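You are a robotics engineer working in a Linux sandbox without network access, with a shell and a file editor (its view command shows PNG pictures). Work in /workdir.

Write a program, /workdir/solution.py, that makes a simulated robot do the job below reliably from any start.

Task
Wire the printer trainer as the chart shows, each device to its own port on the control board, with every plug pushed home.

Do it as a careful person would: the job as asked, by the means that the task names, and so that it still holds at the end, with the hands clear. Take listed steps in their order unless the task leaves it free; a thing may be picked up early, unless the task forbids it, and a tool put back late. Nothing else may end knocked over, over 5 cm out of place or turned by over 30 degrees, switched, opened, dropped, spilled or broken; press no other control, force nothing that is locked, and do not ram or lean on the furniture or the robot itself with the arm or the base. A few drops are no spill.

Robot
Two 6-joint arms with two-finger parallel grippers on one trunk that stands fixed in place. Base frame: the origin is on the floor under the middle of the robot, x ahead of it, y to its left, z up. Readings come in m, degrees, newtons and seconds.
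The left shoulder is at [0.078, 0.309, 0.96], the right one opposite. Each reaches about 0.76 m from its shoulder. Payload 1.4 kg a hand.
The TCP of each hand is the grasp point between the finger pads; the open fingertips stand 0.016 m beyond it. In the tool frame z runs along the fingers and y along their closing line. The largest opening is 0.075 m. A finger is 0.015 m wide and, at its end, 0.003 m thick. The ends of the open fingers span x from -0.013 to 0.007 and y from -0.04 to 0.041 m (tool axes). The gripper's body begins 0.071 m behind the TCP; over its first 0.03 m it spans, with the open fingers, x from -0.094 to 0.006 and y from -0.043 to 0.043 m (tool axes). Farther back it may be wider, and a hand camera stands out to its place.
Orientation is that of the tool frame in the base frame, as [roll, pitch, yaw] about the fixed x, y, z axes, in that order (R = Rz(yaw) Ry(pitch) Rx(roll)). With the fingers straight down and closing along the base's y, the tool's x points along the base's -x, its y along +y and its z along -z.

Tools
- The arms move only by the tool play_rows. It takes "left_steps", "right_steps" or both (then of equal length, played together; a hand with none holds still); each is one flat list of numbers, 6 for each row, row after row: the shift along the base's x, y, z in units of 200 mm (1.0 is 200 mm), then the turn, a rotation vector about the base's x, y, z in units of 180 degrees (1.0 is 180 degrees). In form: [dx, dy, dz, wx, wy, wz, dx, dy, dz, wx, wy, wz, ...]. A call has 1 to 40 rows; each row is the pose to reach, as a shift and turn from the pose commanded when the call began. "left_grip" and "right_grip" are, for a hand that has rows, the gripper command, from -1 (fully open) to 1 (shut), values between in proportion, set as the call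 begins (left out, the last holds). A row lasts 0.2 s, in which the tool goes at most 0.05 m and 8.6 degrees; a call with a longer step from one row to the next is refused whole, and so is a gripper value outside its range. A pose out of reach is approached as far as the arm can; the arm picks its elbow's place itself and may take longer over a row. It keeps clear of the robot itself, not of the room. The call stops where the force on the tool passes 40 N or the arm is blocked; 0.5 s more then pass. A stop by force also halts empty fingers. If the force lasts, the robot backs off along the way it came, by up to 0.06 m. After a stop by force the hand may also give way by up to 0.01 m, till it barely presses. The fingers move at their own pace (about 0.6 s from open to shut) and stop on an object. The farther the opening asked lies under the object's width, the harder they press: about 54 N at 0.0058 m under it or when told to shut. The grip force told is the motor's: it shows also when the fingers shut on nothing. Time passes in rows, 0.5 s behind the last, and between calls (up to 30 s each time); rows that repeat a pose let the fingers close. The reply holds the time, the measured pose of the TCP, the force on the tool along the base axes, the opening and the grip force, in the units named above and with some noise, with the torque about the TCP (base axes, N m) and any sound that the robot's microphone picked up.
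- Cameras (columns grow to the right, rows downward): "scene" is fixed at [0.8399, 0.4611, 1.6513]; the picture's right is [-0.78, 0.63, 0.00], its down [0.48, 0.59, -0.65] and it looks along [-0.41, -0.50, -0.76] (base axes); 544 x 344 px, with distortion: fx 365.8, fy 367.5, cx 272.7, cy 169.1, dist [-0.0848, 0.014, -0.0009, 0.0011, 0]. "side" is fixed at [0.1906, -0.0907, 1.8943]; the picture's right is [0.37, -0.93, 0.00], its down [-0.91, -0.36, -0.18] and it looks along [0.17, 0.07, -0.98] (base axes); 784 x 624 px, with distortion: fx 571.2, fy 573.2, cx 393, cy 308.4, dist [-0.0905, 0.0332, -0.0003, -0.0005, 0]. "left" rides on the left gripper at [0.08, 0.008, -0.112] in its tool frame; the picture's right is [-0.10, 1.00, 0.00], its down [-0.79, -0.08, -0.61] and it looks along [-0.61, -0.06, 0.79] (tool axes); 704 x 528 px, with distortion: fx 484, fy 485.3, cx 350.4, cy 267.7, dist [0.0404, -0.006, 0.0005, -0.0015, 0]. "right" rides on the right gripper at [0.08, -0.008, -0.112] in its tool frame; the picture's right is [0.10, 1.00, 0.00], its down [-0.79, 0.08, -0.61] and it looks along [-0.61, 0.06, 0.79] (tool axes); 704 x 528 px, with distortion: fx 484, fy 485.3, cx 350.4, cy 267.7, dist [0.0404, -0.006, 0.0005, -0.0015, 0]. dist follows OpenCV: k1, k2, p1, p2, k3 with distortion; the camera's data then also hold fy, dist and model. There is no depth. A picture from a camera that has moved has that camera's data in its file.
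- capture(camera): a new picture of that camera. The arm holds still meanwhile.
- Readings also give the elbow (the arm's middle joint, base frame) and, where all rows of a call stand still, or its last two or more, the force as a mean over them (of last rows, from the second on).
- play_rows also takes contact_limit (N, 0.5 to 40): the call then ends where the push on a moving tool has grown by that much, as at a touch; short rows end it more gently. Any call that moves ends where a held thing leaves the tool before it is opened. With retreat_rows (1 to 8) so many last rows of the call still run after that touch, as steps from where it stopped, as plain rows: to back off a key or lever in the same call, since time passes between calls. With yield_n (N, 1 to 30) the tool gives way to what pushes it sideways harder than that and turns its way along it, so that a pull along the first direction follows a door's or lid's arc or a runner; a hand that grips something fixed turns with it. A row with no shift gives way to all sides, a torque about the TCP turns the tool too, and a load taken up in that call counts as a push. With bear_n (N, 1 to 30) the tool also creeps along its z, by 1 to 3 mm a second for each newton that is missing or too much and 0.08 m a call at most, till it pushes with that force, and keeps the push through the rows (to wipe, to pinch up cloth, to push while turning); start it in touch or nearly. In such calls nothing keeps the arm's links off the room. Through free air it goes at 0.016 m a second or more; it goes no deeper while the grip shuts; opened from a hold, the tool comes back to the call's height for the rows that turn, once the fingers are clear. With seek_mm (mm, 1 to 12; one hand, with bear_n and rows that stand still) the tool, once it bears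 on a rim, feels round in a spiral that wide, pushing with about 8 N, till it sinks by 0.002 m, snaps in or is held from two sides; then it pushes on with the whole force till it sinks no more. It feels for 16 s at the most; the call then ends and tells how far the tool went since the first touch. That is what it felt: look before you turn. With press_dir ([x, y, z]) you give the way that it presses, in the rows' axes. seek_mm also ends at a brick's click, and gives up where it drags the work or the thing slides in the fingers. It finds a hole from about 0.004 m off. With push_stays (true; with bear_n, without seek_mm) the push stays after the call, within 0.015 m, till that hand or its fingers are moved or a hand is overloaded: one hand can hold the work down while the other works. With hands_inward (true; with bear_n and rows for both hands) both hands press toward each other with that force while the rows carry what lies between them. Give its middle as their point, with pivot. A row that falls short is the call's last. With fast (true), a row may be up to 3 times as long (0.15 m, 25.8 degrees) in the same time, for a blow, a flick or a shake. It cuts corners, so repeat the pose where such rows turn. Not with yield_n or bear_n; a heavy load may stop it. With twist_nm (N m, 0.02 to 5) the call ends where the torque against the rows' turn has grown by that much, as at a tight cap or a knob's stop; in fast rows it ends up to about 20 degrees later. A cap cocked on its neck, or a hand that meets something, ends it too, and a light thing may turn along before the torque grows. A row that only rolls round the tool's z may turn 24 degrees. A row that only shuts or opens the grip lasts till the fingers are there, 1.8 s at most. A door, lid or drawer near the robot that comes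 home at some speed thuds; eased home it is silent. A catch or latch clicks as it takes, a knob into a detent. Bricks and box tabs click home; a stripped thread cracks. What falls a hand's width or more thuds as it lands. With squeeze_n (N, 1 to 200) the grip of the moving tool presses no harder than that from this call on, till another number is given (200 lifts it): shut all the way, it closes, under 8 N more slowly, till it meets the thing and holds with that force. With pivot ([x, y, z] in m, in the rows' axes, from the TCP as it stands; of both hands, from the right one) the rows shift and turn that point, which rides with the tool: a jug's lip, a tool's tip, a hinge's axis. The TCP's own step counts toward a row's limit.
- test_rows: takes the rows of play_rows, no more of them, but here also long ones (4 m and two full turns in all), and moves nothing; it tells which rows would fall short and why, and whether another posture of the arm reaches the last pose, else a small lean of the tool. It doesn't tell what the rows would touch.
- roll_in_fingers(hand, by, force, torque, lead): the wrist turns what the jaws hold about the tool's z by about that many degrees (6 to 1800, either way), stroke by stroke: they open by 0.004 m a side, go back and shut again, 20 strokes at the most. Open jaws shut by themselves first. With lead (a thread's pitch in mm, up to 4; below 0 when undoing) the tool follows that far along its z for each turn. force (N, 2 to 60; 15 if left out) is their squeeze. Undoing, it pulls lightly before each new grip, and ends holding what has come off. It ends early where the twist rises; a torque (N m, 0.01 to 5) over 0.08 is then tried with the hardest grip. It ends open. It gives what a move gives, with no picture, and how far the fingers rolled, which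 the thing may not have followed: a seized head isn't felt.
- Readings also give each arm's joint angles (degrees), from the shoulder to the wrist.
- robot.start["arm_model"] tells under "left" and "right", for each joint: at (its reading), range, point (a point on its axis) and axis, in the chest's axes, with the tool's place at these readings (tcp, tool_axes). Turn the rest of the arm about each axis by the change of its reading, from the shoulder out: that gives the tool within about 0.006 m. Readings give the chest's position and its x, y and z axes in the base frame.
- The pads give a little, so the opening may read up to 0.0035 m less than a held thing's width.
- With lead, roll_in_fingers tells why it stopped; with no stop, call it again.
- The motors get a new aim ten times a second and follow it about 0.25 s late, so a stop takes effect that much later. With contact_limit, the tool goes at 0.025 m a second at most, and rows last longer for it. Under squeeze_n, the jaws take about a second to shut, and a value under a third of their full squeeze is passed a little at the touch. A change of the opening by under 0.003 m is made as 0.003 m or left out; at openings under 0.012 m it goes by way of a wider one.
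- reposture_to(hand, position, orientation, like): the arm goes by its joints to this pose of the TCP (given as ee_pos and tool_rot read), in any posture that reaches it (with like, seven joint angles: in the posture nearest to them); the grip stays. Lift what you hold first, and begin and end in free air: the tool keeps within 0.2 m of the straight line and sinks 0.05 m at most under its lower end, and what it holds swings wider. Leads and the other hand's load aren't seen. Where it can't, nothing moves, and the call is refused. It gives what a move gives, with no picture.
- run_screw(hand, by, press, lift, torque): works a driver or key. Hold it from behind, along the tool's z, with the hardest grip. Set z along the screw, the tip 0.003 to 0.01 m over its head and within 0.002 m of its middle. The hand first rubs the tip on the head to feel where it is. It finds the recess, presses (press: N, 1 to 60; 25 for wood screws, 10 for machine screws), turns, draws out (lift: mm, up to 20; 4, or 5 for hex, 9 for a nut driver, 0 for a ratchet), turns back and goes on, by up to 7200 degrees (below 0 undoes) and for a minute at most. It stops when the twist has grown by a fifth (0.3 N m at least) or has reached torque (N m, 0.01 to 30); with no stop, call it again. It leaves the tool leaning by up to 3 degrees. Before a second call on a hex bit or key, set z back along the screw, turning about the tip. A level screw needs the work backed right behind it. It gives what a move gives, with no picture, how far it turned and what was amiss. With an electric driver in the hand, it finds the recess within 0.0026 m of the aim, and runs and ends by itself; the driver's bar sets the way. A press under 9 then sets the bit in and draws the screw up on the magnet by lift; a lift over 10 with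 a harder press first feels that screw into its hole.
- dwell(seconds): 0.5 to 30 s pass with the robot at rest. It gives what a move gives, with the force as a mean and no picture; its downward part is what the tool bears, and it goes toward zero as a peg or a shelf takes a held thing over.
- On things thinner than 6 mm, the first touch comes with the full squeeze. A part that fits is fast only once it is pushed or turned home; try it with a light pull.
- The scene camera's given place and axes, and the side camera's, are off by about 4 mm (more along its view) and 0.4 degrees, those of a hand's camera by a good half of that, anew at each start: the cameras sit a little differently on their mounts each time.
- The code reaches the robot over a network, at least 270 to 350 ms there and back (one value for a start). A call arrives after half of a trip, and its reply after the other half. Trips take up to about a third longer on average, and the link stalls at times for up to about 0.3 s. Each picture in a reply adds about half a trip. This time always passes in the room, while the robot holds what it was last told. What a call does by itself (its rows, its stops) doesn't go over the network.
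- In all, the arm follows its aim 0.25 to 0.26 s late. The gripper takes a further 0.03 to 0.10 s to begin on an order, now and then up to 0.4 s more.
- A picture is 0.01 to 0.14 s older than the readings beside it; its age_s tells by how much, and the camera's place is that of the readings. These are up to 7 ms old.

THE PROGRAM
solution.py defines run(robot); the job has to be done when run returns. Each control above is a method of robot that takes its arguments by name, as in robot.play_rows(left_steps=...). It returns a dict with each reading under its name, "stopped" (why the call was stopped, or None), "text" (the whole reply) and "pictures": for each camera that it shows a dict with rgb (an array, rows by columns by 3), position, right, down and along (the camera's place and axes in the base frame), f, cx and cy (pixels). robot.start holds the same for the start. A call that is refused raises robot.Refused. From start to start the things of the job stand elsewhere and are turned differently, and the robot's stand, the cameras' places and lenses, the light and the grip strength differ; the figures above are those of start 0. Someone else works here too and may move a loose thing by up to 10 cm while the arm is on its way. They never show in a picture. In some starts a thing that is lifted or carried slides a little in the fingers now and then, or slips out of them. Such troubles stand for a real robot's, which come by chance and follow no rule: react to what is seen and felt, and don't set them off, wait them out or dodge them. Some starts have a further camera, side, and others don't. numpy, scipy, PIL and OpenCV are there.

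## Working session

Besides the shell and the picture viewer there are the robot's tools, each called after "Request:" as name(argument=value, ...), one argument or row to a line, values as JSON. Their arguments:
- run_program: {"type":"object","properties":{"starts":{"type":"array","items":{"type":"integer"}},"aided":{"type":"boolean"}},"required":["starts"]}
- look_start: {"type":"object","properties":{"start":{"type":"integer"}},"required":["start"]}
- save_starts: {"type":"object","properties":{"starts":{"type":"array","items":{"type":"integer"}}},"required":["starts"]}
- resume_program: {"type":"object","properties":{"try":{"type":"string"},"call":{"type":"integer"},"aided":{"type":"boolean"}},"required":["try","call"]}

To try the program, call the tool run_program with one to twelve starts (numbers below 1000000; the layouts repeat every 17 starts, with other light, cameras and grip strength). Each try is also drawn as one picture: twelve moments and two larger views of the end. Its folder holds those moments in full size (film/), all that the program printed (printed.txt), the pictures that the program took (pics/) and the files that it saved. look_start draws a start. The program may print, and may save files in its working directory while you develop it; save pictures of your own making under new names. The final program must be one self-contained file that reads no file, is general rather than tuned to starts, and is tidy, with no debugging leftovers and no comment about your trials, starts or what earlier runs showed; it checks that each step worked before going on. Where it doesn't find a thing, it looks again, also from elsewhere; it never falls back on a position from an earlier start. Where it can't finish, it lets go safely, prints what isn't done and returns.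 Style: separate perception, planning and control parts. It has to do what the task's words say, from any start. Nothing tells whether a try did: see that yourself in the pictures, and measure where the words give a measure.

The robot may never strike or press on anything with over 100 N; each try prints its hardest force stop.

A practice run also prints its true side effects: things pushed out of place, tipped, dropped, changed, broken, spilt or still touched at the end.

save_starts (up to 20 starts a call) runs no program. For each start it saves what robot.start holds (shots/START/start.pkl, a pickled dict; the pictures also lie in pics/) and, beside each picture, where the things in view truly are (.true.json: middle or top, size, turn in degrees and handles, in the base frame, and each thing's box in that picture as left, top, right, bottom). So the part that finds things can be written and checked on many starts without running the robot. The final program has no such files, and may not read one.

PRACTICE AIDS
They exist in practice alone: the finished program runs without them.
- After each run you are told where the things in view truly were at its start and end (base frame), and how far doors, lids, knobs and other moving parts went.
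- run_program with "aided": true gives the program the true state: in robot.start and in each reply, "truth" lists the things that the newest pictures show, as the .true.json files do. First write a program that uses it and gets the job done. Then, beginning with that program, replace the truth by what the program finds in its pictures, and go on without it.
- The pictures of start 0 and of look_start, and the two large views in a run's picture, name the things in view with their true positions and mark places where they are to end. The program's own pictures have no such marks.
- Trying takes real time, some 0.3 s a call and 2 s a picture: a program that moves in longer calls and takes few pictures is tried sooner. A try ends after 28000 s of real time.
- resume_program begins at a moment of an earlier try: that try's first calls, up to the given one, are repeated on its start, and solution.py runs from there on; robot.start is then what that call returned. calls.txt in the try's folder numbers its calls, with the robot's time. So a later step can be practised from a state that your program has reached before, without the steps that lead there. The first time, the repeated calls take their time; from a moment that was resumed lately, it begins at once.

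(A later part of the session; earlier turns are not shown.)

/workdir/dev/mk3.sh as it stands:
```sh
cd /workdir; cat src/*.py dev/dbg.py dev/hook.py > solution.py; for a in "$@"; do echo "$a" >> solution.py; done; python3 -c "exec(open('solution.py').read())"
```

```bash
cd /workdir && cat src/g_task.py
```

```text
# ========================================================================================== TASK

FREE_HEIGHT, CARRYING_HEIGHT = 0.16, 0.125
MOST_ROUNDS = 120


def bell(points, middle, width):
    """A normal density over the table."""
    return np.exp(-0.5 * (norm((points - middle)[:, :2], axis=1) / width) ** 2) / width ** 2


def wiggle(pushes, across):
    """Forces that push down while they circle."""
    return np.outer(pushes, -UP) + across * level(np.arange(len(pushes)) * np.pi / 3)


class Job:
    """Wires the trainer, one plug a round, with one arm at a time."""

    def __init__(self, robot):
        self.robot, self.scene = robot, Scene()
        self.arms = [Arm(robot, hand) for hand in ('right', 'left')]
        self.arm = None  # the one at work
        self.hold = None  # what it holds
        self.sights = []  # the pictures of this round
        self.before = []  # the loose plugs as they lay when a lead was begun
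        self.spent = []  # tool poses from which nothing came since the last plug went home
        self.phantoms = []  # places where a plug seemed to be and was not
        self.sweeps = 0

    # ------------------------------------------------------------------------------------ getting about

    def relief(self, without=None):
        return self.scene.relief([plug for plug in self.scene.loose if plug is not without])

    def room(self):
        """The working arm's room; it has less to spare than is kept when planning ahead."""
        return Room(self.arm.calibration, self.relief(), 1.5 * DEG)

    def use(self, arm):
        if arm is not self.arm:
            self.park()
            self.arm = arm

    def park(self):
        """Draws the working arm back to its own side."""
        if self.arm is not None:
            side, room = 1 if self.arm.hand == 'left' else -1, self.room()
            postures = grid(side * np.arange(50, -21, -5), [-5], [85], [84], [90], [-20 * side]) * DEG
            free = (room.clearance(self.arm.calibration.tool(postures), FULL_OPENING) > 0) & room.arm_clear(postures)
            self.arm.travel(room.relief, postures[free.argmax()], FREE_HEIGHT, hold=0)
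            self.arm = None

    def look(self):
        return self.arm.look(self.scene, self.hold)

    def view(self, spots, earlier, arms=None, facing=UP):
        """Takes the picture that tells most of these spots."""
        relief, plans = self.relief(), []
        for arm in arms or self.arms:
            posture, worth = plan_view(Room(arm.calibration, relief), arm.blank, spots, earlier, arm.q, facing)
            plans.append((worth * (1 if arm is self.arm else 0.6), arm, posture))
        worth, arm, posture = max(plans, key=lambda plan: plan[0])
        if worth == 0:
            raise Setback('no camera can be brought to bear')
        self.use(arm)
        arm.travel(relief, posture, FREE_HEIGHT)
        if abs(arm.gap - LOOKING_GAP) > 3 * MM:
            arm.jaws(LOOKING_GAP)
        if any('pop' in other.heard for other in self.arms):
            raise Setback('a plug has come out')
        return self.look()

    def bring(self, tool):
        """Carries the held plug to a tool pose, and comes down on it from above."""
        arm = self.arm
        change = offset(tool, arm.tool())
        if norm(change[:2]) < 35 * MM and norm(change[3:]) < 30 * DEG:
            arm.rise(max(change[2], 0) + 8 * MM, hold=0)
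            arm.line(shifted(tool, (max(-change[2], 0) + 8 * MM) * UP), hold=0)
        else:
            arm.travel(self.relief(), shifted(tool, 16 * MM * UP), CARRYING_HEIGHT, hold=0)
        arm.line(tool, 5 * MM)
        arm.relax()

    def crowding(self, points):
        return crowding(self.sights, points)

    # ------------------------------------------------------------------------------------ finding things

    def locate_trainer(self):
        views = [View(picture) for picture in self.robot.start['pictures'].values()]
        for arm, inward in itertools.product(self.arms, (0.3, 0.7, 1.1)):
            if find_trainer(views) is None:
                home, side = arm.q, 1 if arm.hand == 'left' else -1
                arm.follow([np.array([-side * inward, 0, 1.3, 1.3, np.pi / 2, 0])])
                views.append(arm.capture())
                arm.follow([home])
        trainer = find_trainer(views)
        if trainer is None:
            raise Setback('the trainer was not found')
        for arm in self.arms:
            arm.calibration = Calibration(arm.kinematics, trainer, arm.mount)

    def calibrate(self, arm):
        """Looks at the trainer from several sides, so that the arm learns where it truly is."""
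        spots, sights = np.array([socket.mouth + 8 * MM * UP for socket in self.scene.sockets]), []
        while arm.calibration.pictures < 4:
            if len(sights) == 10:
                raise Setback(f'the {arm.hand} camera does not make out the trainer')
            sights.append(self.view(spots, sights, [arm]))
        return [sight for sight in sights if sight.view.registered][1:]

    def locate_chart(self):
        spots, sights = grid([0.19, 0.26], np.linspace(-0.2, 0.2, 9), [0.05]), []
        scene, known = self.scene, self.scene.chart
        for _ in range(4):
            sights.append(self.view(spots, sights, facing=-level(0.0)))
            scene.chart = find_chart(sights)
            if scene.chart is not None:
                return
            scene.chart = known

    def check_sockets(self, sights):
        """Notes which sockets hold a plug, looking again at those that the pictures leave in doubt."""
        for _ in range(6):
            empty = Scene()
            fresh = [Evidence(sight.view, sight.white, empty) for sight in sights]
            unseen = [socket for socket in self.scene.sockets if len(showing_best(fresh, socket.mouth + 10 * MM * UP)) < 2]
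            if not unseen:
                break
            sights = sights + [self.view(np.array([socket.mouth + 30 * MM * UP for socket in unseen]), sights)]
        for socket in self.scene.sockets:
            socket.quality = quality = seated_quality(socket, fresh)
            if quality is not None:
                socket.filled = quality > (0.2 if socket.filled else 0.5)

    def note_plugs(self, colour, places, relief):
        """Finds the loose plugs of a colour in this round's pictures, and forgets those that are gone."""
        open_sockets = sum(not socket.filled and socket.colour == colour for socket in self.scene.sockets)
        plugs = find_plugs(colour, self.sights, places, relief, open_sockets)
        for plug in plugs:
            plug.quality *= 0.5 ** sum(norm(plug.middle() - place) < 12 * MM for place in self.phantoms)

        def settled(old):
            return (any(norm(old.middle() - plug.middle()) < 12 * MM for plug in plugs)
                    or len(showing_best(self.sights, old.middle())) > 1 and norm(places - old.middle(), axis=1).min() < 8 * MM)

        self.scene.loose = [old for old in self.scene.loose if old.colour != colour or not settled(old)] + plugs
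        return plugs

    def first_survey(self):
        relief = self.scene.relief()
        places = resting_places(relief, np.array([-0.22, -0.42]), np.array([0.24, 0.42]), 22 * MM)
        for side in (1, -1):
            spots = grid(np.linspace(-0.17, 0.17, 12), side * np.linspace(0.22, 0.31, 4), [8 * MM])
            for _ in range(3):
                self.sights.append(self.view(spots, self.sights))
        for colour in COLOURS:
            self.note_plugs(colour, places, relief)

    def search(self, colour, sockets, anchor):
        """Looks round for plugs that may go into the sockets; with an anchor, for the other end of its lead."""
        relief, self.sights = self.scene.relief(), []
        places = resting_places(relief, *TABLE, 45 * MM)
        known = sorted((plug for plug in self.scene.loose if plug.colour == colour),
                       key=lambda plug: min(norm(plug.middle() - socket.mouth) for socket in ([anchor] if anchor else sockets)))
        known = [plug for plug in known if norm(plug.middle() - known[0].middle()) < 0.2]
        prior = 0.15 * bell(places, 0 * UP, 0.3) + sum(bell(places, plug.middle(), 0.03) / len(known) for plug in known)
        if anchor is not None:
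            prior += 1.5 * bell(places, anchor.mouth, 0.11)
            near = norm(places - anchor.mouth, axis=1) < CABLE_LENGTH + 0.04
            places, prior = places[near], prior[near]
        votes, focus = np.zeros(len(places)), None
        for count in range(1, 13):
            spots = focus.solid() + 6 * MM * UP if focus else draw_spots(places, prior * np.exp(np.clip(4 * votes, -3, 4)))
            self.sights.append(self.view(spots, self.sights))
            votes += blob_votes(self.sights[-1], colour, places)
            if count > 1:
                plugs = self.note_plugs(colour, places, relief)
                plugs = plugs if anchor is None else self.mates(anchor, plugs, relief, count)
                sure = [plug for plug in plugs if plug.quality > (1.3 if count < 8 else 0.8)
                        and len(showing_best(self.sights, plug.middle())) > 1]
                if sure:
                    return sure
                focus = plugs[0] if plugs and focus is None else None
        raise Setback(f'no loose {colour} plug was found')

    def mates(self, anchor, plugs, relief, views):
        """The plug that is the other end of the lead in the anchor socket, if it can be told yet."""
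        loose = sum(not socket.filled and socket.colour == anchor.colour for socket in self.scene.sockets)
        if loose == 1 or not plugs:
            return plugs
        odds = mate_odds(anchor, plugs, self.before, self.sights, relief)
        best, second = np.sort(np.r_[odds, -1])[:-3:-1]
        counted = sum(plug.colour == anchor.colour for plug in self.scene.loose) == loose
        return [plugs[odds.argmax()]] if best - second > 7 - 0.5 * views - 2 * counted and best > 0 else []

    # ------------------------------------------------------------------------------------ handling a plug

    def bias(self, tools):
        """Cost of trying again what has not worked."""
        return sum(1.5 * np.exp(-(norm(tools[:, :3, 3] - other[:3, 3], axis=1) / 0.025) ** 2
                                - (norm(tools[:, :3, :3] - other[:3, :3], axis=(1, 2)) / 0.6) ** 2) for other in self.spent)

    def choose_grasp(self, plugs, sockets, anchor):
        """The cheapest of the grasps and rakes that either arm could make: (arm, plug, grasp or rake)."""
        relief = self.scene.relief()
        for colour in COLOURS:
            places = np.concatenate([resting_places(relief, plug.middle() - 0.06, plug.middle() + 0.06, 30 * MM) for plug in plugs])
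            if colour != plugs[0].colour:
                self.note_plugs(colour, places, relief)
        options = []
        for plug, arm in itertools.product(plugs, self.arms):
            course = Trail(plug.frame, plug.colour, self.sights, relief, 0.16).course()
            moves = [self.best_grasp(arm, plug, course, sockets, anchor, self.bias)]
            raking = relaying_cost(plug, sockets) + 2
            if moves[0] is None or moves[0].cost > raking:
                rake = plan_rake(Room(arm.calibration, self.relief(plug)), course, self.bias)
                moves.append(rake and replace(rake, cost=raking + rake.cost))
            options += [(move.cost + 0.3 * (arm is not self.arm), arm, plug, move) for move in moves if move is not None]
        if not options:
            raise Setback('no hand can get at the plug')
        return min(options, key=lambda option: option[0])[1:]

    def best_grasp(self, arm, plug, course, sockets, anchor, bias):
        """A grasp by the plug's body or, failing that, by its cable's course."""
        room, rest = Room(arm.calibration, self.relief(plug)), [sight.without([plug]) for sight in self.sights]
        outlook, best = Outlook(room, plug, sockets, anchor), None
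        for cable in (None, *cable_stretches(course)):
            grasp = plan_grasp(room, plug, course, outlook, lambda points: crowding(rest, points), bias, cable)
            if grasp is not None and (best is None or grasp.cost < best.cost):
                best = grasp
            if best is not None and best.cost < outlook.relaying + 3:
                break
        return best

    def rake(self, rake):
        arm = self.arm
        self.spent.append(rake.tools[0])
        arm.travel(self.relief(), shifted(rake.tools[0], 20 * MM * UP), FREE_HEIGHT, opening=0)
        arm.line(shifted(rake.tools[0], 4 * MM * UP), 6 * MM)
        try:
            arm.shove(rake.tools[np.r_[0, 0, 0:len(rake.tools)]], PINCH, -rake.push * UP)
            arm.line(shifted(arm.tool(), (rake.tools[-3] - rake.tools[-1])[:3, 3] + 3 * MM * UP), hold=0)
        finally:
            arm.rise(0.04)

    def refind(self, plug, sight):
        """The plug in a picture from close by, where the hand may have pushed it by its cable."""
        sight = sight.without([other for other in self.scene.loose if other is not plug])
        seen, relief = realign_plug(plug, sight), self.relief(plug)
        if seen.quality > 0.45:
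            return seen
        places = resting_places(relief, plug.middle() - 0.08, plug.middle() + 0.08, 30 * MM)
        found = [other for other in find_plugs(plug.colour, [sight], places, relief, 1) if other.quality > seen.quality + 0.2]
        if not found and seen.quality < 0.2:
            self.phantoms.append(plug.middle())
            raise Setback('the plug is not where it was seen')
        return found[0] if found else seen

    def approach(self, plug, grasp, sockets, anchor):
        """Brings the open fingers just over a plug, following it if it shifts; gives the plug and its grasp."""
        arm, room, height = self.arm, Room(self.arm.calibration, self.relief(plug)), 32 * MM
        arm.travel(room.relief, grasp.above(height), FREE_HEIGHT, opening=grasp.opening)
        for _ in range(0 if grasp.by_cable else 7):
            arm.relax()
            seen, now = self.refind(plug, self.look()), arm.tool()
            self.scene.loose[self.scene.loose.index(plug)] = seen
            plug, shift, turned = seen, seen.middle() - plug.middle(), not np.allclose(seen.frame[:3, :3], plug.frame[:3, :3])
            grasp.tool = shifted(grasp.tool, shift)
            if turned or abs(shift @ now[:3, 1]) > 6 * MM or room.clearance(grasp.tool, grasp.opening) < -3 * MM:
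                grasp = self.best_grasp(arm, plug, plug_tail(plug.frame)[None], sockets, anchor,
                                        lambda tools: 2 * norm(tools[:, :3, :3] - now[:3, :3], axis=(1, 2)))
                if grasp is None or norm(offset(grasp.tool, now)[3:]) > 50 * DEG:
                    raise Setback('the plug has turned away')
                height = 22 * MM
                arm.line(shifted(now, max(grasp.tool[2, 3] + height - now[2, 3], 0) * UP), hold=0, opening=grasp.opening)
            elif height < 10 * MM and norm(shift) < 6 * MM:
                return plug, grasp
            else:
                height = 6 * MM
            arm.line(grasp.above(height), 6 * MM)
        if not grasp.by_cable:
            raise Setback('the plug keeps shifting')
        arm.line(grasp.above(6 * MM), 6 * MM)
        return plug, grasp

    def take(self, plug, grasp):
        """Closes the fingers on a plug or its cable and lifts it; tells whether the hold may do for seating it."""
        arm = self.arm
        arm.lower(PINCH, carry(grasp.above(-1.5 * MM), [PINCH])[0], 1.3 * MM, 3, 3)
        arm.relax()
        arm.jaws(0, 20, 6)
        least, most = (1.5 * MM, 6 * MM) if grasp.by_cable else (10 * MM, np.hypot(plug_width(plug.colour), PLUG_THICKNESS))
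        if not least < arm.gap < most:
            arm.jaws(grasp.opening)
            raise Setback('the fingers did not close on the plug')
        self.hold = replace(grasp.hold, gauged=True)
        self.scene.loose.remove(plug)
        arm.rise(0.035, opening=0, squeeze_n=200)
        if grasp.by_cable or self.hold.angle < 0:
            return False
        self.inspect(self.look())
        return True

    def inspect(self, sight, floor=None):
        """Sees how the plug sits in the fingers."""
        arm, hold = self.arm, self.hold
        if arm.gap < PLUG_THICKNESS - 4 * MM:
            raise Setback('the plug has slipped out')
        misfits = abs(arm.gap + PAD_GIVE - np.array([plug_width(hold.colour), PLUG_THICKNESS]))
        hold, quality = fit_hold(replace(hold, sideways=misfits.argmin() == 1), sight, floor)
        self.quality = quality
        if quality < 26 or hold.angle < SEATING_RANGE[1] and misfits.min() > 1.2 * MM:
            raise Setback('the plug does not sit well in the fingers')
        self.hold = hold

    def gauge(self, anchor):
        """Sets the nose down on a bare spot, which tells how far the plug stands out of the fingers."""
        arm = self.arm
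        tool, floor = plan_touch(self.room(), self.hold, arm.tool(), anchor, self.crowding, self.bias)
        self.spent.append(tool)
        self.bring(shifted(tool, 8 * MM * UP))
        if not (arm.sink(carry(arm.tool(), [self.hold.tip()])[0, 2] - floor + 14 * MM) or arm.sink(16 * MM)):
            raise Setback('the plug met no ground')
        sight = self.look()
        arm.unload()
        if carry(sight.view.tool, finger_points(arm.gap, FINGERTIPS, 4))[:, 2].min() < floor + 1.5 * MM:
            raise Setback('the plug is too deep in the fingers')
        self.inspect(sight, floor)

    def pivot(self, sockets, anchor):
        """Tips the plug in the fingers by pushing its nose against a side of the trainer or of a motor."""
        arm, room = self.arm, self.room()
        start = arm.tool()[:3, 3]
        cost, socket, angle = plan_tipping(room, self.hold, sockets, start)
        more, wall = plan_pivot(room, self.hold, angle, start, socket, anchor, self.crowding, self.bias)
        if not np.isfinite(cost + more) or not angle + 5 * DEG < self.hold.angle < 108 * DEG:
            raise Setback('this hand cannot get the plug to its socket')
        self.spent.append(wall.against(self.hold, self.hold.angle))
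        self.bring(shifted(self.spent[-1], wall.normal * 9 * MM + 3 * MM * UP))
        self.inspect(self.look())
        felt = self.feel(wall)
        if felt is not None:
            arm.jaws(0, 1, 4)
            try:
                self.swivel(felt, angle)
            finally:
                arm.jaws(0)
        arm.line(shifted(arm.tool(), wall.normal * 10 * MM + 8 * MM * UP))
        self.inspect(self.look())

    def feel(self, wall):
        """Moves the plug's lip up to a wall; gives the wall as it was felt, or None if it was missed."""
        arm, hold = self.arm, self.hold
        goal, lip = wall.against(hold, hold.angle), hold.lip(hold.angle)
        apart, force = np.array([[9, 9, 5, 0, 0, 0], [0, 0, 0, 1, 2.5, 3]])
        arm.shove(shifted(goal, np.outer(apart, wall.normal) * MM), lip, np.outer(force, -wall.normal))
        apart = wall.apart(arm.tool(), hold, hold.angle)[0]
        arm.unload()
        return replace(wall, spot=wall.spot + apart * wall.normal) if abs(apart) < 9 * MM else None

    def swivel(self, wall, goal):
        """Pushes the lightly held plug's lip against the wall, stroke by stroke, till the plug is at an angle.

        Each stroke slides the lip up the wall, which helps the plug round.  The wrist is a soft spring:
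        what a stroke falls short tells how much force was missing.
        """
        arm, hold, angle, force = self.arm, self.hold, self.hold.angle, 2.2
        angles = np.arange(angle + 12 * DEG, goal - 25 * DEG, -DEG)
        lifts, pushes = np.array([[-1, -1, -1, -0.3, 0.4, 1], [0, 0, 1, 1, 1, 1]])
        for _ in range(10):
            steps = np.linspace(angle, max(angle - 12 * DEG, goal), 4)[[0, 0, 0, 1, 2, 3]]
            tools = shifted(wall.against(hold, steps), np.outer(lifts * wall.slide, UP))
            arm.shove(tools, hold.lip(angle), np.outer(pushes, -force * wall.normal))
            angle = angles[abs(wall.apart(arm.tool(), hold, angles)).argmin()]
            self.hold = hold.turned(angle)
            if angle < goal + 4 * DEG:
                break
            force = np.clip(force + WRIST_RATE * 18 * MM * (angle - steps[-1]), 1, 5.5)

    def insert(self, sockets, anchor):
        """Tries to push the plug home; gives the socket that it went into, or None if it has to be tipped anew."""
        arm, room, missed = self.arm, self.room(), []
        for _ in range(8):
            if not self.hold.gauged and self.hold.angle < SEATING_RANGE[1] + 2 * DEG:
                self.gauge(anchor)
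            if self.hold.angle < SEATING_RANGE[0]:
                raise Setback('the plug is tipped too far to be seen well')
            cost, socket, seat = plan_seat(room, self.hold, sockets, arm.tool()[:3, 3], missed[1:])
            if self.hold.angle > SEATING_RANGE[1] + 4 * DEG * bool(missed) or not np.isfinite(cost):
                return None
            if len(missed) > 1:
                self.sweep(seat)
            self.bring(shifted(Entry(self.hold, seat).landing, 5 * MM * UP))
            self.inspect(self.look())
            if not self.hold.gauged:
                continue
            entered = False
            arm.hears('snap')
            with suppress(Setback):
                entered = self.enter(socket, Entry(self.hold, seat))
                if entered:
                    self.push_home(socket)
            arm.unload()
            if arm.hears('snap'):
                return socket
            missed.append(seat)
            self.hold.gauged = entered and len(missed) % 2 == 1
        raise Setback('the plug does not go in')

    def sweep(self, seat):
        """Brushes the nose over a mouth, to clear it of any cable."""
        self.sweeps += 1
        ends = plan_sweep(self.room(), self.hold, seat, self.sweeps)
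        if ends is not None:
            self.bring(ends[0])
            self.arm.shove(nudged(ends[0], np.outer(np.arange(1, 8) / 7, offset(ends[1], ends[0]))), PINCH, 0 * UP)

    def enter(self, socket, entry):
        """Sets the nose's corner into the mouth, draws it into the hole's corner and stands the plug up there."""
        arm = self.arm
        arm.lower(entry.corner, carry(entry.landing, [entry.corner])[0], 0.8 * MM, 3, beyond=0.3 * DEG)
        arm.press(arm.q, entry.corner, np.outer([0, 0, 0, 1, 2, 3, 3.2], entry.way) - 3.5 * UP)
        off = (carry(arm.tool(), [entry.corner]) - carry(entry.tools[0], [entry.corner]))[0]
        if abs(off).max() > 7 * MM:
            return False
        tools = shifted(entry.tools[1:], off - np.outer(np.linspace(1, 3.5, 6), MM * UP))
        arm.shove(tools, entry.corner, np.outer(np.linspace(2.6, 1, 6), entry.way) - 5 * UP)
        return abs(self.tip_from(socket)[:2]).max() < 4.5 * MM

    def tip_from(self, socket):
        return carry(self.arm.tool(), [self.hold.tip()])[0] - socket.mouth

    def push_home(self, socket):
        """Presses the plug down until it snaps; if need be once more, after letting it settle in looser fingers."""
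        arm = self.arm
        if self.bear_down(socket):
            arm.play(arm.q, hold=2)
            arm.jaws(0, 1, 4)
            try:
                arm.press(arm.q, self.hold.tip(), wiggle([2] * 7, 2))
            finally:
                arm.jaws(0)
            self.bear_down(socket)

    def bear_down(self, socket):
        """Presses ever harder with a wiggle; tells whether the plug is left stuck in the hole."""
        arm = self.arm
        touching, sunk = arm.q, self.tip_from(socket)[2]
        with suppress(Setback):  # a stop on force is as good an end of a push as any
            for pushes in ([5, 7, 8, 9, 10, 11, 12], [14, 16, 18, 20, 22, 24, 26, 28, 28], [12, 3]):
                arm.press(touching, self.hold.tip(), wiggle(pushes, 2 * (pushes[-1] > 3)))
                off = self.tip_from(socket)
                if 'snap' in arm.heard or abs(off[:2]).max() > 4 * MM + 0.2 * MM * pushes[-1] or off[2] < sunk - 14 * MM:
                    return False
        off = self.tip_from(socket)
        return 'snap' not in arm.heard and abs(off[:2]).max() < 4.5 * MM and off[2] < max(sunk - 0.8 * MM, -1 * MM)

    def let_go(self, opening):
        self.hold = None
        self.arm.jaws(opening)
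        self.arm.rise(0.035, 10 * MM, hold=0)

    def lay_down(self, sockets, anchor):
        """Lays the held plug where it can be taken well next time."""
        arm, room, hold = self.arm, self.room(), self.hold
        start, rooms = arm.tool()[:3, 3], [Room(other.calibration, room.relief) for other in self.arms]
        aimed = pinched(hold.colour, 75 * DEG, hold.sideways)
        takers = [taker for taker in rooms if np.isfinite(plan_tipping(taker, aimed, sockets, start)[0])]
        tool = plan_rest(room, hold, start, takers, sockets, anchor, self.crowding, self.bias)
        if tool is not None and arm.gap > 1.5 * MM:
            self.spent.append(tool)
            with suppress(Setback):
                arm.travel(room.relief, shifted(tool, 8 * MM * UP), CARRYING_HEIGHT)
                arm.sink(11 * MM)
            arm.unload()
        self.scene.loose.append(Plug(hold.colour, arm.tool() @ hold.frame()))
        self.let_go(plug_width(hold.colour) + 10 * MM)
        arm.jaws(8 * MM, 10, 5)
        wedged = arm.gap > 10 * MM
        if wedged:
            with suppress(Setback):
                arm.sink(0.035)
        self.let_go(45 * MM if wedged else 18 * MM)

    # ------------------------------------------------------------------------------------ the rounds

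    def next_task(self):
        """The sockets that the next plug may go into, and the socket that holds its lead's other end, if any."""
        for pair in self.scene.connections:
            if pair[0].filled != pair[1].filled:
                empty, anchor = sorted(pair, key=lambda socket: socket.filled)
                return [empty], anchor
        ports = [port for port, _ in self.scene.connections if not port.filled]
        return [port for port in ports if port.colour == ports[0].colour], None

    def round(self, sockets, anchor):
        """Finds a plug, takes it, and pushes it home or else lays it down somewhere better."""
        if anchor is None and sockets[0].colour != 'black':
            self.locate_chart()
        arm, plug, grasp = self.choose_grasp(self.search(sockets[0].colour, sockets, anchor), sockets, anchor)
        if anchor is None:
            self.before = [other for other in self.scene.loose if other.colour == plug.colour and other is not plug]
        self.use(arm)
        if isinstance(grasp, Rake):
            return self.rake(grasp)
        self.spent.append(grasp.tool)
        plug, grasp = self.approach(plug, grasp, sockets, anchor)
        try:
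            for _ in range(5 * self.take(plug, grasp)):
                socket = self.insert(sockets, anchor)
                if socket is not None:
                    socket.filled, self.spent, self.phantoms = True, [], []
                    self.let_go(max(arm.gap + 8 * MM, 18 * MM))
                    return
                self.pivot(sockets, anchor)
        finally:
            if self.hold is not None:
                self.lay_down(sockets, anchor)

    def prepare(self):
        self.sights = []
        for arm in self.arms:
            self.sights += self.calibrate(arm)
        self.locate_chart()
        self.check_sockets(self.sights)
        self.first_survey()

    def work(self):
        self.locate_trainer()
        prepared = checked = False
        for _ in range(MOST_ROUNDS):
            try:
                checked &= not any([arm.hears('pop') for arm in self.arms])
                if not prepared:
                    self.prepare()
                    prepared = checked = True
                if not checked or not self.next_task()[0]:
                    self.check_sockets([])
                    checked = True
                sockets, anchor = self.next_task()
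                if not sockets:
                    return
                self.round(sockets, anchor)
            except Setback as setback:
                print(f'Trying again, as {setback}.')

    def finish(self):
        if self.hold is not None:
            self.let_go(45 * MM)
        self.park()


def run(robot):
    job = Job(robot)
    for step in (job.work, job.finish):
        try:
            step()
        except (Setback, robot.Refused) as setback:
            print(f'Stopped, as {setback}.')
    missing = [socket.name for socket in job.scene.sockets if not socket.filled]
    print('Not done: no plug in ' + ', '.join(missing) + '.' if missing else 'All plugs are home.')
```

```bash
cd /workdir && cat dev/dbg.py dev/hook.py && sh dev/mk3.sh LIMIT=420 ORDER=True && tail -5 solution.py
```

```text
import sys,pickle,time
np.set_printoptions(precision=2,suppress=True,linewidth=200)
T0=time.time(); LIMIT=1e9
class Count:
    def __init__(s,robot,n=0): s._r=robot; s.n=n; s.start=robot.start; s.Refused=robot.Refused; s.t=0; s.truth=None; s.keys=set(); s.stops=0
    def __getattr__(s,k):
        if k.startswith('__'): raise AttributeError(k)
        f=getattr(s._r,k)
        def g(**kw):
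            if time.time()-T0>LIMIT: raise RuntimeError('time limit')
            if s.stops>12: raise RuntimeError('many stops')
            r=f(**kw); s.stops=s.stops*.98+bool(r.get('stopped')); s.n+=1; s.t=r.get('time_s',s.t); s.truth=r.get('truth',s.truth); s.last=r
            if r.get('stopped') or any('out of reach' in x for x in r): print('   >>',r.get('stopped'),[v for x,v in r.items() if 'out of reach' in x])
            new=[x for x in r if x not in s.keys]; s.keys|=set(r)
            if 0: print('   KEYS',{x:str(r[x])[:150] for x in new if x not in('pictures','truth')})
            return r
        return g
def slim(v):
    d={k:x for k,x in v.__dict__.items() if k!='maps'}; d['rgb']=cv2.imencode('.png',v.rgb)[1]; d['clear']=cv2.imencode('.png',v.clear.astype(np.uint8))[1]; return d
def fat(d):
    v=View.__new__(View); v.__dict__.update(d); v.rgb=cv2.imdecode(d['rgb'],1); v.clear=cv2.imdecode(d['clear'],0)>0
    if 'distortion' in d:
        src=cv2.initUndistortRectifyMap(v.lens,v.distortion,None,v.lens,v.rgb.shape[1::-1],cv2.CV_32FC1)
        v.rgb=cv2.remap(v.rgb,*src,cv2.INTER_CUBIC,borderMode=cv2.BORDER_REPLICATE); v.clear=cv2.remap(v.clear.astype(np.uint8),*src,cv2.INTER_NEAREST,borderMode=cv2.BORDER_REPLICATE)>0; del v.distortion
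    return v


import traceback
LOG=[]; ROBOT=[None]; STACK=[]
def P(*a): print('%4d %6.1f'%(ROBOT[0].n,ROBOT[0].t),'  '*len(STACK),*a)
def mm(x): return np.round(np.asarray(x)*1e3,1)
def ang(F):
    z=F[:3,2]; d=np.arctan2(z[1],z[0]); dip=np.arcsin(np.clip(-z[2],-1,1)); M=plug_turn(d,dip).T@F[:3,:3]; return np.round(np.r_[d,dip,(np.arctan2(M[1,0],M[0,0])+np.pi/4)%np.pi-np.pi/4]/DEG)
def hl(T): return np.round([bearing(np.cross(T[:3,1],UP))/DEG,np.arcsin(np.clip(T[2,0]/np.hypot(T[2,0],T[2,2]),-1,1))/DEG,np.arcsin(T[2,1])/DEG])
def truth_near(job,p):
    T=ROBOT[0].truth
    if not T: return ''
    if CENTRE[0] is None:
        B=job.arms[0].calibration.trainer; CENTRE[0]=np.array([round((B[0,3]-.01)/.05)*.05+.01,round((B[1,3]-.01)/.05)*.05+.01,.74])
    c=[(np.array(t['centre'])-CENTRE[0],t) for t in T if 'plug' in t['name']]
    if not c: return ''
    c,t=min(c,key=lambda c:norm(c[0]-p)); return '[err %s yaw %s tilt %s]'%(mm(p-c),t['yaw'],t['tilt']) if norm(p-c)<.025 else '[no truth]'
CENTRE=[None]
def sp(job,p): return '%s %s %s q%.2f/%s %s %s'%(p.colour,mm(p.middle()).round(),ang(p.frame),p.quality,getattr(p,'views',''),truth_near(job,p.middle()),np.round(getattr(p,'why',[]),3) if hasattr(p,'why') else '')
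def sh(h): return 'hold %s %.1f%s%s'%(mm(h.middle),h.angle/DEG,' side'*bool(h.sideways),' G'*bool(h.gauged)) if h else 'none'
def wrap(cls,name,before=None,after=None):
    f=getattr(cls,name)
    def g(self,*a,**k):
        if before: P(name,before(self,*a,**k))
        STACK.append(name); t=time.process_time()
        try: r=f(self,*a,**k)
        except Setback as e: STACK.pop(); P('!!',name,e) if not hasattr(e,'told') else None; e.told=1; raise
        STACK.pop()
        if after:
            o=after(self,r,*a,**k)
            if o is not None: P(name,'->',o)
        return r
    setattr(cls,name,g)
def logged(job,s):
    v=s.view; a=job.arm
    LOG.append(dict(n=ROBOT[0].n,hand=a.hand,pose=v.pose,tool=v.tool,registered=v.registered,gap=a.gap,white=s.white,mount=a.calibration.mount(),filled=[k.filled for k in job.scene.sockets],chart=job.scene.chart,stack=list(STACK),truth=ROBOT[0].truth,
        hold=job.hold and (job.hold.colour,job.hold.middle,job.hold.angle,job.hold.sideways),state=a.calibration.state,trainer=a.calibration.trainer,q=a.q,loose=[(p.colour,p.frame) for p in job.scene.loose],before=[(p.colour,p.frame) for p in job.before]))
    return '%s %s %s %s share %.2f step %s'%(a.hand,mm(v.tool[:3,3]).round(),hl(v.tool),'' if v.registered else 'UNREG',getattr(v,'share',0),mm(norm(v.step[:3])))
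wrap(Job,'look',None,logged)
wrap(Job,'round',lambda j,s,a:'======== %s anchor %s'%([k.name for k in s],a and a.name))
wrap(Job,'locate_chart',None,lambda j,r:None if j.scene.chart is None else (mm(j.scene.chart[:3,3]),round(bearing(j.scene.chart[:3,2])/DEG)))
wrap(Job,'check_sockets',lambda j,s:'',lambda j,r,s:' '.join('%s:%s%s'%(k.name,k.quality and round(k.quality,2),'*'*int(k.filled)) for k in j.scene.sockets))
wrap(Job,'note_plugs',None,lambda j,r,c,*a:''.join('\n'+' '*22+sp(j,p) for p in r) if r else None)
wrap(Job,'mates',None,lambda j,r,a,ps,*x:([np.round(p.why,3).tolist() for p in ps if hasattr(p,'why')],[ps.index(p) for p in r]))
wrap(Job,'choose_grasp',None,lambda j,r,*a:'%s %s cost %.1f ] 0.0 RAKE %s %s %s'%(r[0].hand,mm(r[1].middle()).round(),r[2].cost,hl(r[2].tools[0]),mm(r[2].tools[0][:3,3]),mm(r[2].tools[-1][:3,3])) if isinstance(r[2],Rake) else '%s %s cost %.1f %s %s open %.0f %s'%(r[0].hand,mm(r[1].middle()).round(),r[2].cost,hl(r[2].tool),sh(r[2].hold),r[2].opening*1e3,'CABLE'*r[2].by_cable))
wrap(Job,'take',lambda j,*a:'',lambda j,r,*a:'gap %.1f'%(j.arm.gap*1e3))
wrap(Job,"inspect",None,lambda j,r,s,*a,**k:'%s q%.2f tip %s gap %.1f %s'%(sh(j.hold),j.quality,mm(carry(s.view.tool,[j.hold.tip()])[0]),j.arm.gap*1e3,truth_near(j,carry(s.view.tool,[j.hold.middle])[0])))
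wrap(Job,'refind',None,lambda j,r,*a:sp(j,r))
wrap(Job,'approach',None,lambda j,r,*a:'%s %s'%(hl(r[1].tool),sh(r[1].hold)))
wrap(Arm,'restate',lambda a:(a.command-a.q)/DEG,lambda a,r:((a.command-a.q)/DEG,a.adrift))
wrap(Job,'pivot',lambda j,*a:'')
DIAG=True
def diag(j,s):
    if not DIAG: return ''
    for cam in (j.arm.hand,'scene'):
        r=ROBOT[0].capture(camera=cam); j.arm.heard+=str(r.get('heard','')); T=r.get('truth')
        if T is None: return ''
        truth_near(j,s.mouth)
        c=[(np.array(t['centre'])-CENTRE[0]-s.mouth-9.5*MM*UP,t) for t in T if 'plug' in t['name']]
        c=[x for x in c if norm(x[0])<.025]
        if c:
            c,t=min(c,key=lambda c:norm(c[0])); return 'TRUE %s yaw %.0f tilt %d'%(mm(c).round(),(t['yaw']+90)%180-90,t['tilt'])
    return 'TRUE none'
wrap(Job,'push_home',None,lambda j,r,s:('SNAP ' if 'snap' in j.arm.heard else 'MISS ')+diag(j,s))
wrap(Job,'feel',None,lambda j,r,w:'%s wall %s %d'%('missed' if r is None else mm((r.spot-w.spot)@w.normal),mm(w.spot).round(),bearing(w.normal)/DEG))
wrap(Job,'swivel',None,lambda j,r,w,g:'goal %.0f %s'%(g/DEG,sh(j.hold)))
wrap(Job,'gauge',None,lambda j,r,s:sh(j.hold))
wrap(Job,'sweep',None,lambda j,r,s:j.sweeps)
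wrap(Job,'insert',None,lambda j,r,*a:r and 'SEATED '+r.name)
wrap(Arm,'sink',None,lambda a,r,by:'%.0f %s'%(by*1e3,r))
wrap(Job,'enter',None,lambda j,r,s,e:'%s %s %s %s'%(s.name,r,mm(j.tip_from(s)),diag(j,s)))
wrap(Job,'lay_down',lambda j,*a:'',lambda j,r,*a:sp(j,j.scene.loose[-1]))
wrap(Job,'park',None,None)
wrap(Arm,'lower',None,lambda a,r,pt,pl,*x,**k:'off %s F %s'%(mm(carry(a.tool(),[pt])[0]-pl),a.force))
wrap(Arm,'press',None,lambda a,r,q,pt,F:'%d tip %s'%(-F[-1][2],mm(carry(a.tool(),[pt])[0])))
wrap(Arm,'shove',None,lambda a,r,g,p,F:'%.1f off %s %s F %s'%(norm(np.reshape(F,(-1,3))[-1]),mm(offset(a.tool()@pose(SWIVEL),g[-1]@pose(SWIVEL))[:3]),hl(a.tool()),a.force))
wrap(Arm,'jaws',None,lambda a,r,*x:'gap %.1f'%(a.gap*1e3) if x[1:2]==(20,) else None)
wrap(Arm,'travel',None,lambda a,r,*x,**k:'lag %s F %s'%((a.command-a.q)/DEG,a.force) if abs((a.command-a.q)/FRICTION_LAG).max()>2.5 and k.get('hold',2) or norm(a.force)>12 else None)
_read=Arm.read
def read(self,reply):
    if reply.get('heard') and ROBOT[0]: P('HEARD',reply['heard'])
    _read(self,reply)
Arm.read=read
_realign=realign_plug
def realign_plug(p,s):
    r=_realign(p,s); P('realign',mm(r.middle()-p.middle()),'q%.2f'%r.quality) if r.quality<.5 or norm(r.middle()-p.middle())>.002 else None; return r
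_run=run
ORDER=None
def run(robot):
    if ORDER and int(abs(robot.start['left_ee_pos'][0])*1e4)%2:
        make=make_connections
        globals()['make_connections']=lambda:make()[::-1]
    _run2(robot)
def _run2(robot):
    sys.stdout=open('out.txt','w',buffering=1); ROBOT[0]=Count(robot); t=time.process_time()
    try: _run(ROBOT[0])
    except Exception: print(traceback.format_exc())
    finally:
        pickle.dump(LOG,open('log.pkl','wb')); import resource; P('end, cpu %.0f real %.0f mem %.0f'%(time.process_time()-t,time.time()-T0,resource.getrusage(0).ru_maxrss/1e3))
    except Exception: print(traceback.format_exc())
    finally:
        pickle.dump(LOG,open('log.pkl','wb')); import resource; P('end, cpu %.0f real %.0f mem %.0f'%(time.process_time()-t,time.time()-T0,resource.getrusage(0).ru_maxrss/1e3))
LIMIT=420
ORDER=True
```

Request:
run_program(
  starts=[7,10,2,4,9,13],
  aided=true,
)

```text
start 7: the program ran to its end; ended at 322 s after 130 calls; force stops 0; side effects: lead x a is still touched; lead x is still touched; picture: runs/032_start7/film.png
truly, at the start (base frame, m): black lead middle [0.345, 0.255, 0.743]; black plug middle [0.34, 0.156, 0.746], turned -171.0 degrees; black plug middle [0.38, 0.162, 0.746], turned -171.0 degrees; black lead middle [0.415, -0.405, 0.743]; black plug middle [0.35, -0.33, 0.746], turned 29.0 degrees; black plug middle [0.385, -0.31, 0.746], turned 29.0 degrees; black lead middle [0.423, 0.307, 0.743]; black plug middle [0.424, 0.205, 0.746], turned -173.0 degrees; black plug middle [0.456, 0.219, 0.746], turned -172.0 degrees; black lead middle [0.501, -0.438, 0.744]; black plug middle [0.48, -0.336, 0.746], turned 2.0 degrees; black plug middle [0.523, -0.346, 0.746], turned 5.0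 degrees; yellow lead middle [0.501, 0.289, 0.743]; yellow plug middle [0.509, 0.193, 0.746], turned -163.0 degrees; yellow plug middle [0.548, 0.201, 0.746], turned -163.0 degrees; blue lead middle [0.553, -0.465, 0.744]
truly, at the end (base frame, m): black lead middle [0.566, -0.17, 0.78]; black plug middle [0.5, -0.167, 0.763], turned -150.0 degrees; black plug middle [0.5, -0.055, 0.763], turned -126.0 degrees; black lead middle [0.415, -0.405, 0.743]; black plug middle [0.35, -0.33, 0.746], turned 29.0 degrees; black plug middle [0.385, -0.31, 0.746], turned 29.0 degrees; black lead middle [0.423, 0.307, 0.743]; black plug middle [0.424, 0.205, 0.746], turned -173.0 degrees; black plug middle [0.456, 0.219, 0.746], turned -172.0 degrees; black lead middle [0.501, -0.438, 0.744]; black plug middle [0.48, -0.336, 0.746], turned 2.0 degrees; black plug middle [0.523, -0.346, 0.746], turned 5.0 degrees; yellow lead middle [0.501, 0.289, 0.743]; yellow plug middle [0.509, 0.193, 0.746], turned -163.0 degrees; yellow plug middle [0.548, 0.201, 0.746], turned -163.0 degrees; blue lead middle [0.553, -0.465, 0.744]

start 10: the program ran to its end; ended at 344 s after 139 calls; force stops 0; side effects: lead x b is still touched; lead x is still touched; picture: runs/032_start10/film.png
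truly, at the start (base frame, m): black lead middle [0.381, 0.106, 0.743]; black plug middle [0.347, 0.013, 0.746], turned 169.0 degrees; black plug middle [0.379, 0.009, 0.746], turned 169.0 degrees; black lead middle [0.318, -0.542, 0.743]; black plug middle [0.33, -0.444, 0.746], turned -18.0 degrees; black plug middle [0.368, -0.456, 0.746], turned -18.0 degrees; black lead middle [0.442, 0.086, 0.744]; black plug middle [0.438, -0.013, 0.746], turned -171.0 degrees; black plug middle [0.476, -0.006, 0.746], turned -170.0 degrees; black lead middle [0.449, -0.582, 0.743]; black plug middle [0.441, -0.484, 0.746], turned -7.0 degrees; black plug middle [0.481, -0.488, 0.746], turned -7.0 degrees; yellow lead middle [0.55, 0.106, 0.743]; yellow plug middle [0.517, 0.013, 0.746], turned 172.0 degrees; yellow plug middle [0.557, 0.007, 0.746], turned 172.0 degrees; blue lead middle [0.551, -0.568, 0.743]
truly, at the end (base frame, m): black lead middle [0.429, -0.035, 0.848]; black plug middle [0.454, -0.12, 0.784], turned 180.0 degrees; black plug middle [0.389, -0.025, 0.756], turned -91.0 degrees; black lead middle [0.318, -0.542, 0.743]; black plug middle [0.33, -0.444, 0.746], turned -18.0 degrees; black plug middle [0.368, -0.456, 0.746], turned -18.0 degrees; black lead middle [0.442, 0.086, 0.743]; black plug middle [0.438, -0.013, 0.746], turned -171.0 degrees; black plug middle [0.476, -0.006, 0.746], turned -170.0 degrees; black lead middle [0.449, -0.582, 0.743]; black plug middle [0.441, -0.484, 0.746], turned -7.0 degrees; black plug middle [0.481, -0.488, 0.746], turned -7.0 degrees; yellow lead middle [0.55, 0.106, 0.743]; yellow plug middle [0.517, 0.013, 0.746], turned 172.0 degrees; yellow plug middle [0.557, 0.007, 0.746], turned 172.0 degrees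; blue lead middle [0.551, -0.568, 0.743]

start 2: the program ran to its end; ended at 391 s after 150 calls; force stops 0; side effects: none; picture: runs/032_start2/film.png
truly, at the start (base frame, m): black lead middle [0.285, 0.134, 0.743]; black plug middle [0.261, 0.038, 0.746], turned 178.0 degrees; black plug middle [0.301, 0.036, 0.746], turned 178.0 degrees; black lead middle [0.303, -0.628, 0.744]; black plug middle [0.293, -0.53, 0.746], turned -7.0 degrees; black plug middle [0.333, -0.532, 0.746], turned -7.0 degrees; black lead middle [0.387, 0.15, 0.744]; black plug middle [0.346, 0.06, 0.746], turned 166.0 degrees; black plug middle [0.382, 0.051, 0.746], turned 168.0 degrees; black lead middle [0.292, -0.573, 0.743]; black plug middle [0.274, -0.476, 0.746], turned -1.0 degrees; black plug middle [0.314, -0.476, 0.746], turned -1.0 degrees; yellow lead middle [0.433, 0.14, 0.744]; yellow plug middle [0.43, 0.04, 0.746], turned -172.0 degrees; yellow plug middle [0.469, 0.05, 0.746], turned -171.0 degrees; blue lead middle [0.463, -0.626, 0.743]
truly, at the end (base frame, m): black lead middle [0.285, 0.134, 0.743]; black plug middle [0.261, 0.038, 0.746], turned 178.0 degrees; black plug middle [0.301, 0.036, 0.746], turned 178.0 degrees; black lead middle [0.303, -0.628, 0.744]; black plug middle [0.293, -0.53, 0.746], turned -7.0 degrees; black plug middle [0.333, -0.532, 0.746], turned -7.0 degrees; black lead middle [0.387, 0.15, 0.744]; black plug middle [0.346, 0.06, 0.746], turned 166.0 degrees; black plug middle [0.382, 0.051, 0.746], turned 168.0 degrees; black lead middle [0.293, -0.573, 0.743]; black plug middle [0.274, -0.476, 0.746], turned -1.0 degrees; black plug middle [0.319, -0.476, 0.746], turned -4.0 degrees; yellow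 lead middle [0.433, 0.14, 0.744]; yellow plug middle [0.43, 0.04, 0.746], turned -172.0 degrees; yellow plug middle [0.469, 0.05, 0.746], turned -171.0 degrees; blue lead middle [0.463, -0.626, 0.743]

start 4: the program ran to its end; ended at 407 s after 157 calls; force stops 0; side effects: lead heat a is still touched; picture: runs/032_start4/film.png
truly, at the start (base frame, m): black lead middle [0.287, 0.069, 0.743]; black plug middle [0.297, -0.029, 0.746], turned -162.0 degrees; black plug middle [0.336, -0.016, 0.746], turned -162.0 degrees; black lead middle [0.404, -0.57, 0.743]; black plug middle [0.345, -0.491, 0.746], turned 25.0 degrees; black plug middle [0.381, -0.474, 0.746], turned 25.0 degrees; black lead middle [0.36, 0.148, 0.743]; black plug middle [0.367, 0.05, 0.746], turned -164.0 degrees; black plug middle [0.406, 0.06, 0.746], turned -164.0 degrees; black lead middle [0.472, -0.567, 0.743]; black plug middle [0.435, -0.475, 0.746], turned 10.0 degrees; black plug middle [0.474, -0.468, 0.746], turned 10.0 degrees; yellow lead middle [0.454, 0.145, 0.743]; yellow plug middle [0.471, 0.048, 0.746], turned -158.0 degrees; yellow plug middle [0.508, 0.063, 0.746], turned -158.0 degrees; blue lead middle [0.557, -0.557, 0.743]
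truly, at the end (base frame, m): black lead middle [0.29, 0.069, 0.743]; black plug middle [0.3, -0.031, 0.746], turned -163.0 degrees; black plug middle [0.343, -0.014, 0.746], turned -161.0 degrees; black lead middle [0.404, -0.57, 0.743]; black plug middle [0.345, -0.491, 0.746], turned 25.0 degrees; black plug middle [0.381, -0.474, 0.746], turned 25.0 degrees; black lead middle [0.36, 0.148, 0.743]; black plug middle [0.367, 0.05, 0.746], turned -164.0 degrees; black plug middle [0.406, 0.06, 0.746], turned -164.0 degrees; black lead middle [0.472, -0.567, 0.743]; black plug middle [0.435, -0.475, 0.746], turned 10.0 degrees; black plug middle [0.474, -0.468, 0.746], turned 10.0 degrees; yellow lead middle [0.454, 0.145, 0.743]; yellow plug middle [0.471, 0.048, 0.746], turned -158.0 degrees; yellow plug middle [0.509, 0.063, 0.746], turned -159.0 degrees; blue lead middle [0.557, -0.557, 0.743]

start 9: the program ran to its end; ended at 365 s after 143 calls; force stops 0; side effects: none; picture: runs/032_start9/film.png
truly, at the start (base frame, m): black lead middle [0.265, 0.123, 0.743]; black plug middle [0.25, 0.026, 0.746], turned -177.0 degrees; black plug middle [0.29, 0.028, 0.746], turned -177.0 degrees; black lead middle [0.237, -0.544, 0.743]; black plug middle [0.249, -0.445, 0.746], turned -19.0 degrees; black plug middle [0.287, -0.458, 0.746], turned -19.0 degrees; black lead middle [0.384, 0.143, 0.743]; black plug middle [0.343, 0.05, 0.746], turned 163.0 degrees; black plug middle [0.365, 0.054, 0.746], turned 152.0 degrees; black lead middle [0.403, -0.566, 0.743]; black plug middle [0.364, -0.475, 0.746], turned 11.0 degrees; black plug middle [0.403, -0.467, 0.746], turned 11.0 degrees; yellow lead middle [0.444, 0.108, 0.744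]; yellow plug middle [0.426, 0.013, 0.746], turned -179.0 degrees; yellow plug middle [0.459, 0.01, 0.746], turned 179.0 degrees; blue lead middle [0.663, -0.543, 0.743]
truly, at the end (base frame, m): black lead middle [0.352, -0.199, 0.819]; black plug middle [0.25, -0.264, 0.753], turned -61.0 degrees; black plug middle [0.353, -0.12, 0.784], turned 179.0 degrees; black lead middle [0.237, -0.544, 0.743]; black plug middle [0.249, -0.445, 0.746], turned -19.0 degrees; black plug middle [0.287, -0.458, 0.746], turned -19.0 degrees; black lead middle [0.384, 0.143, 0.743]; black plug middle [0.343, 0.05, 0.746], turned 163.0 degrees; black plug middle [0.365, 0.054, 0.746], turned 152.0 degrees; black lead middle [0.403, -0.566, 0.743]; black plug middle [0.364, -0.475, 0.746], turned 11.0 degrees; black plug middle [0.403, -0.467, 0.746], turned 11.0 degrees; yellow lead middle [0.444, 0.108, 0.744]; yellow plug middle [0.426, 0.013, 0.746], turned -179.0 degrees; yellow plug middle [0.459, 0.01, 0.746], turned 179.0 degrees; blue lead middle [0.663, -0.543, 0.743]

start 13: the program ran to its end; ended at 342 s after 143 calls; force stops 0; side effects: lead x a is still touched; lead x is still touched; picture: runs/032_start13/film.png
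truly, at the start (base frame, m): black lead middle [0.233, 0.129, 0.743]; black plug middle [0.229, 0.03, 0.746], turned -171.0 degrees; black plug middle [0.268, 0.037, 0.746], turned -171.0 degrees; black lead middle [0.223, -0.573, 0.743]; black plug middle [0.252, -0.478, 0.746], turned -29.0 degrees; black plug middle [0.287, -0.498, 0.746], turned -29.0 degrees; black lead middle [0.395, 0.127, 0.743]; black plug middle [0.344, 0.042, 0.746], turned 161.0 degrees; black plug middle [0.381, 0.029, 0.746], turned 161.0 degrees; black lead middle [0.407, -0.584, 0.743]; black plug middle [0.388, -0.487, 0.746], turned -1.0 degrees; black plug middle [0.428, -0.487, 0.746], turned -1.0 degrees; yellow lead middle [0.459, 0.153, 0.743]; yellow plug middle [0.431, 0.058, 0.746], turned 175.0 degrees; yellow plug middle [0.471, 0.055, 0.746], turned 175.0 degrees; blue lead middle [0.526, -0.612, 0.743]
truly, at the end (base frame, m): black lead middle [0.378, -0.034, 0.836]; black plug middle [0.357, -0.116, 0.795], turned -178.0 degrees; black plug middle [0.333, -0.032, 0.754], turned 169.0 degrees; black lead middle [0.223, -0.573, 0.743]; black plug middle [0.252, -0.478, 0.746], turned -29.0 degrees; black plug middle [0.287, -0.498, 0.746], turned -29.0 degrees; black lead middle [0.395, 0.127, 0.743]; black plug middle [0.344, 0.042, 0.746], turned 161.0 degrees; black plug middle [0.381, 0.029, 0.746], turned 161.0 degrees; black lead middle [0.407, -0.584, 0.743]; black plug middle [0.388, -0.487, 0.746], turned -1.0 degrees; black plug middle [0.428, -0.487, 0.746], turned -1.0 degrees; yellow lead middle [0.459, 0.153, 0.743]; yellow plug middle [0.431, 0.058, 0.746], turned 175.0 degrees; yellow plug middle [0.471, 0.055, 0.746], turned 175.0 degrees;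 blue lead middle [0.526, -0.612, 0.743]
```

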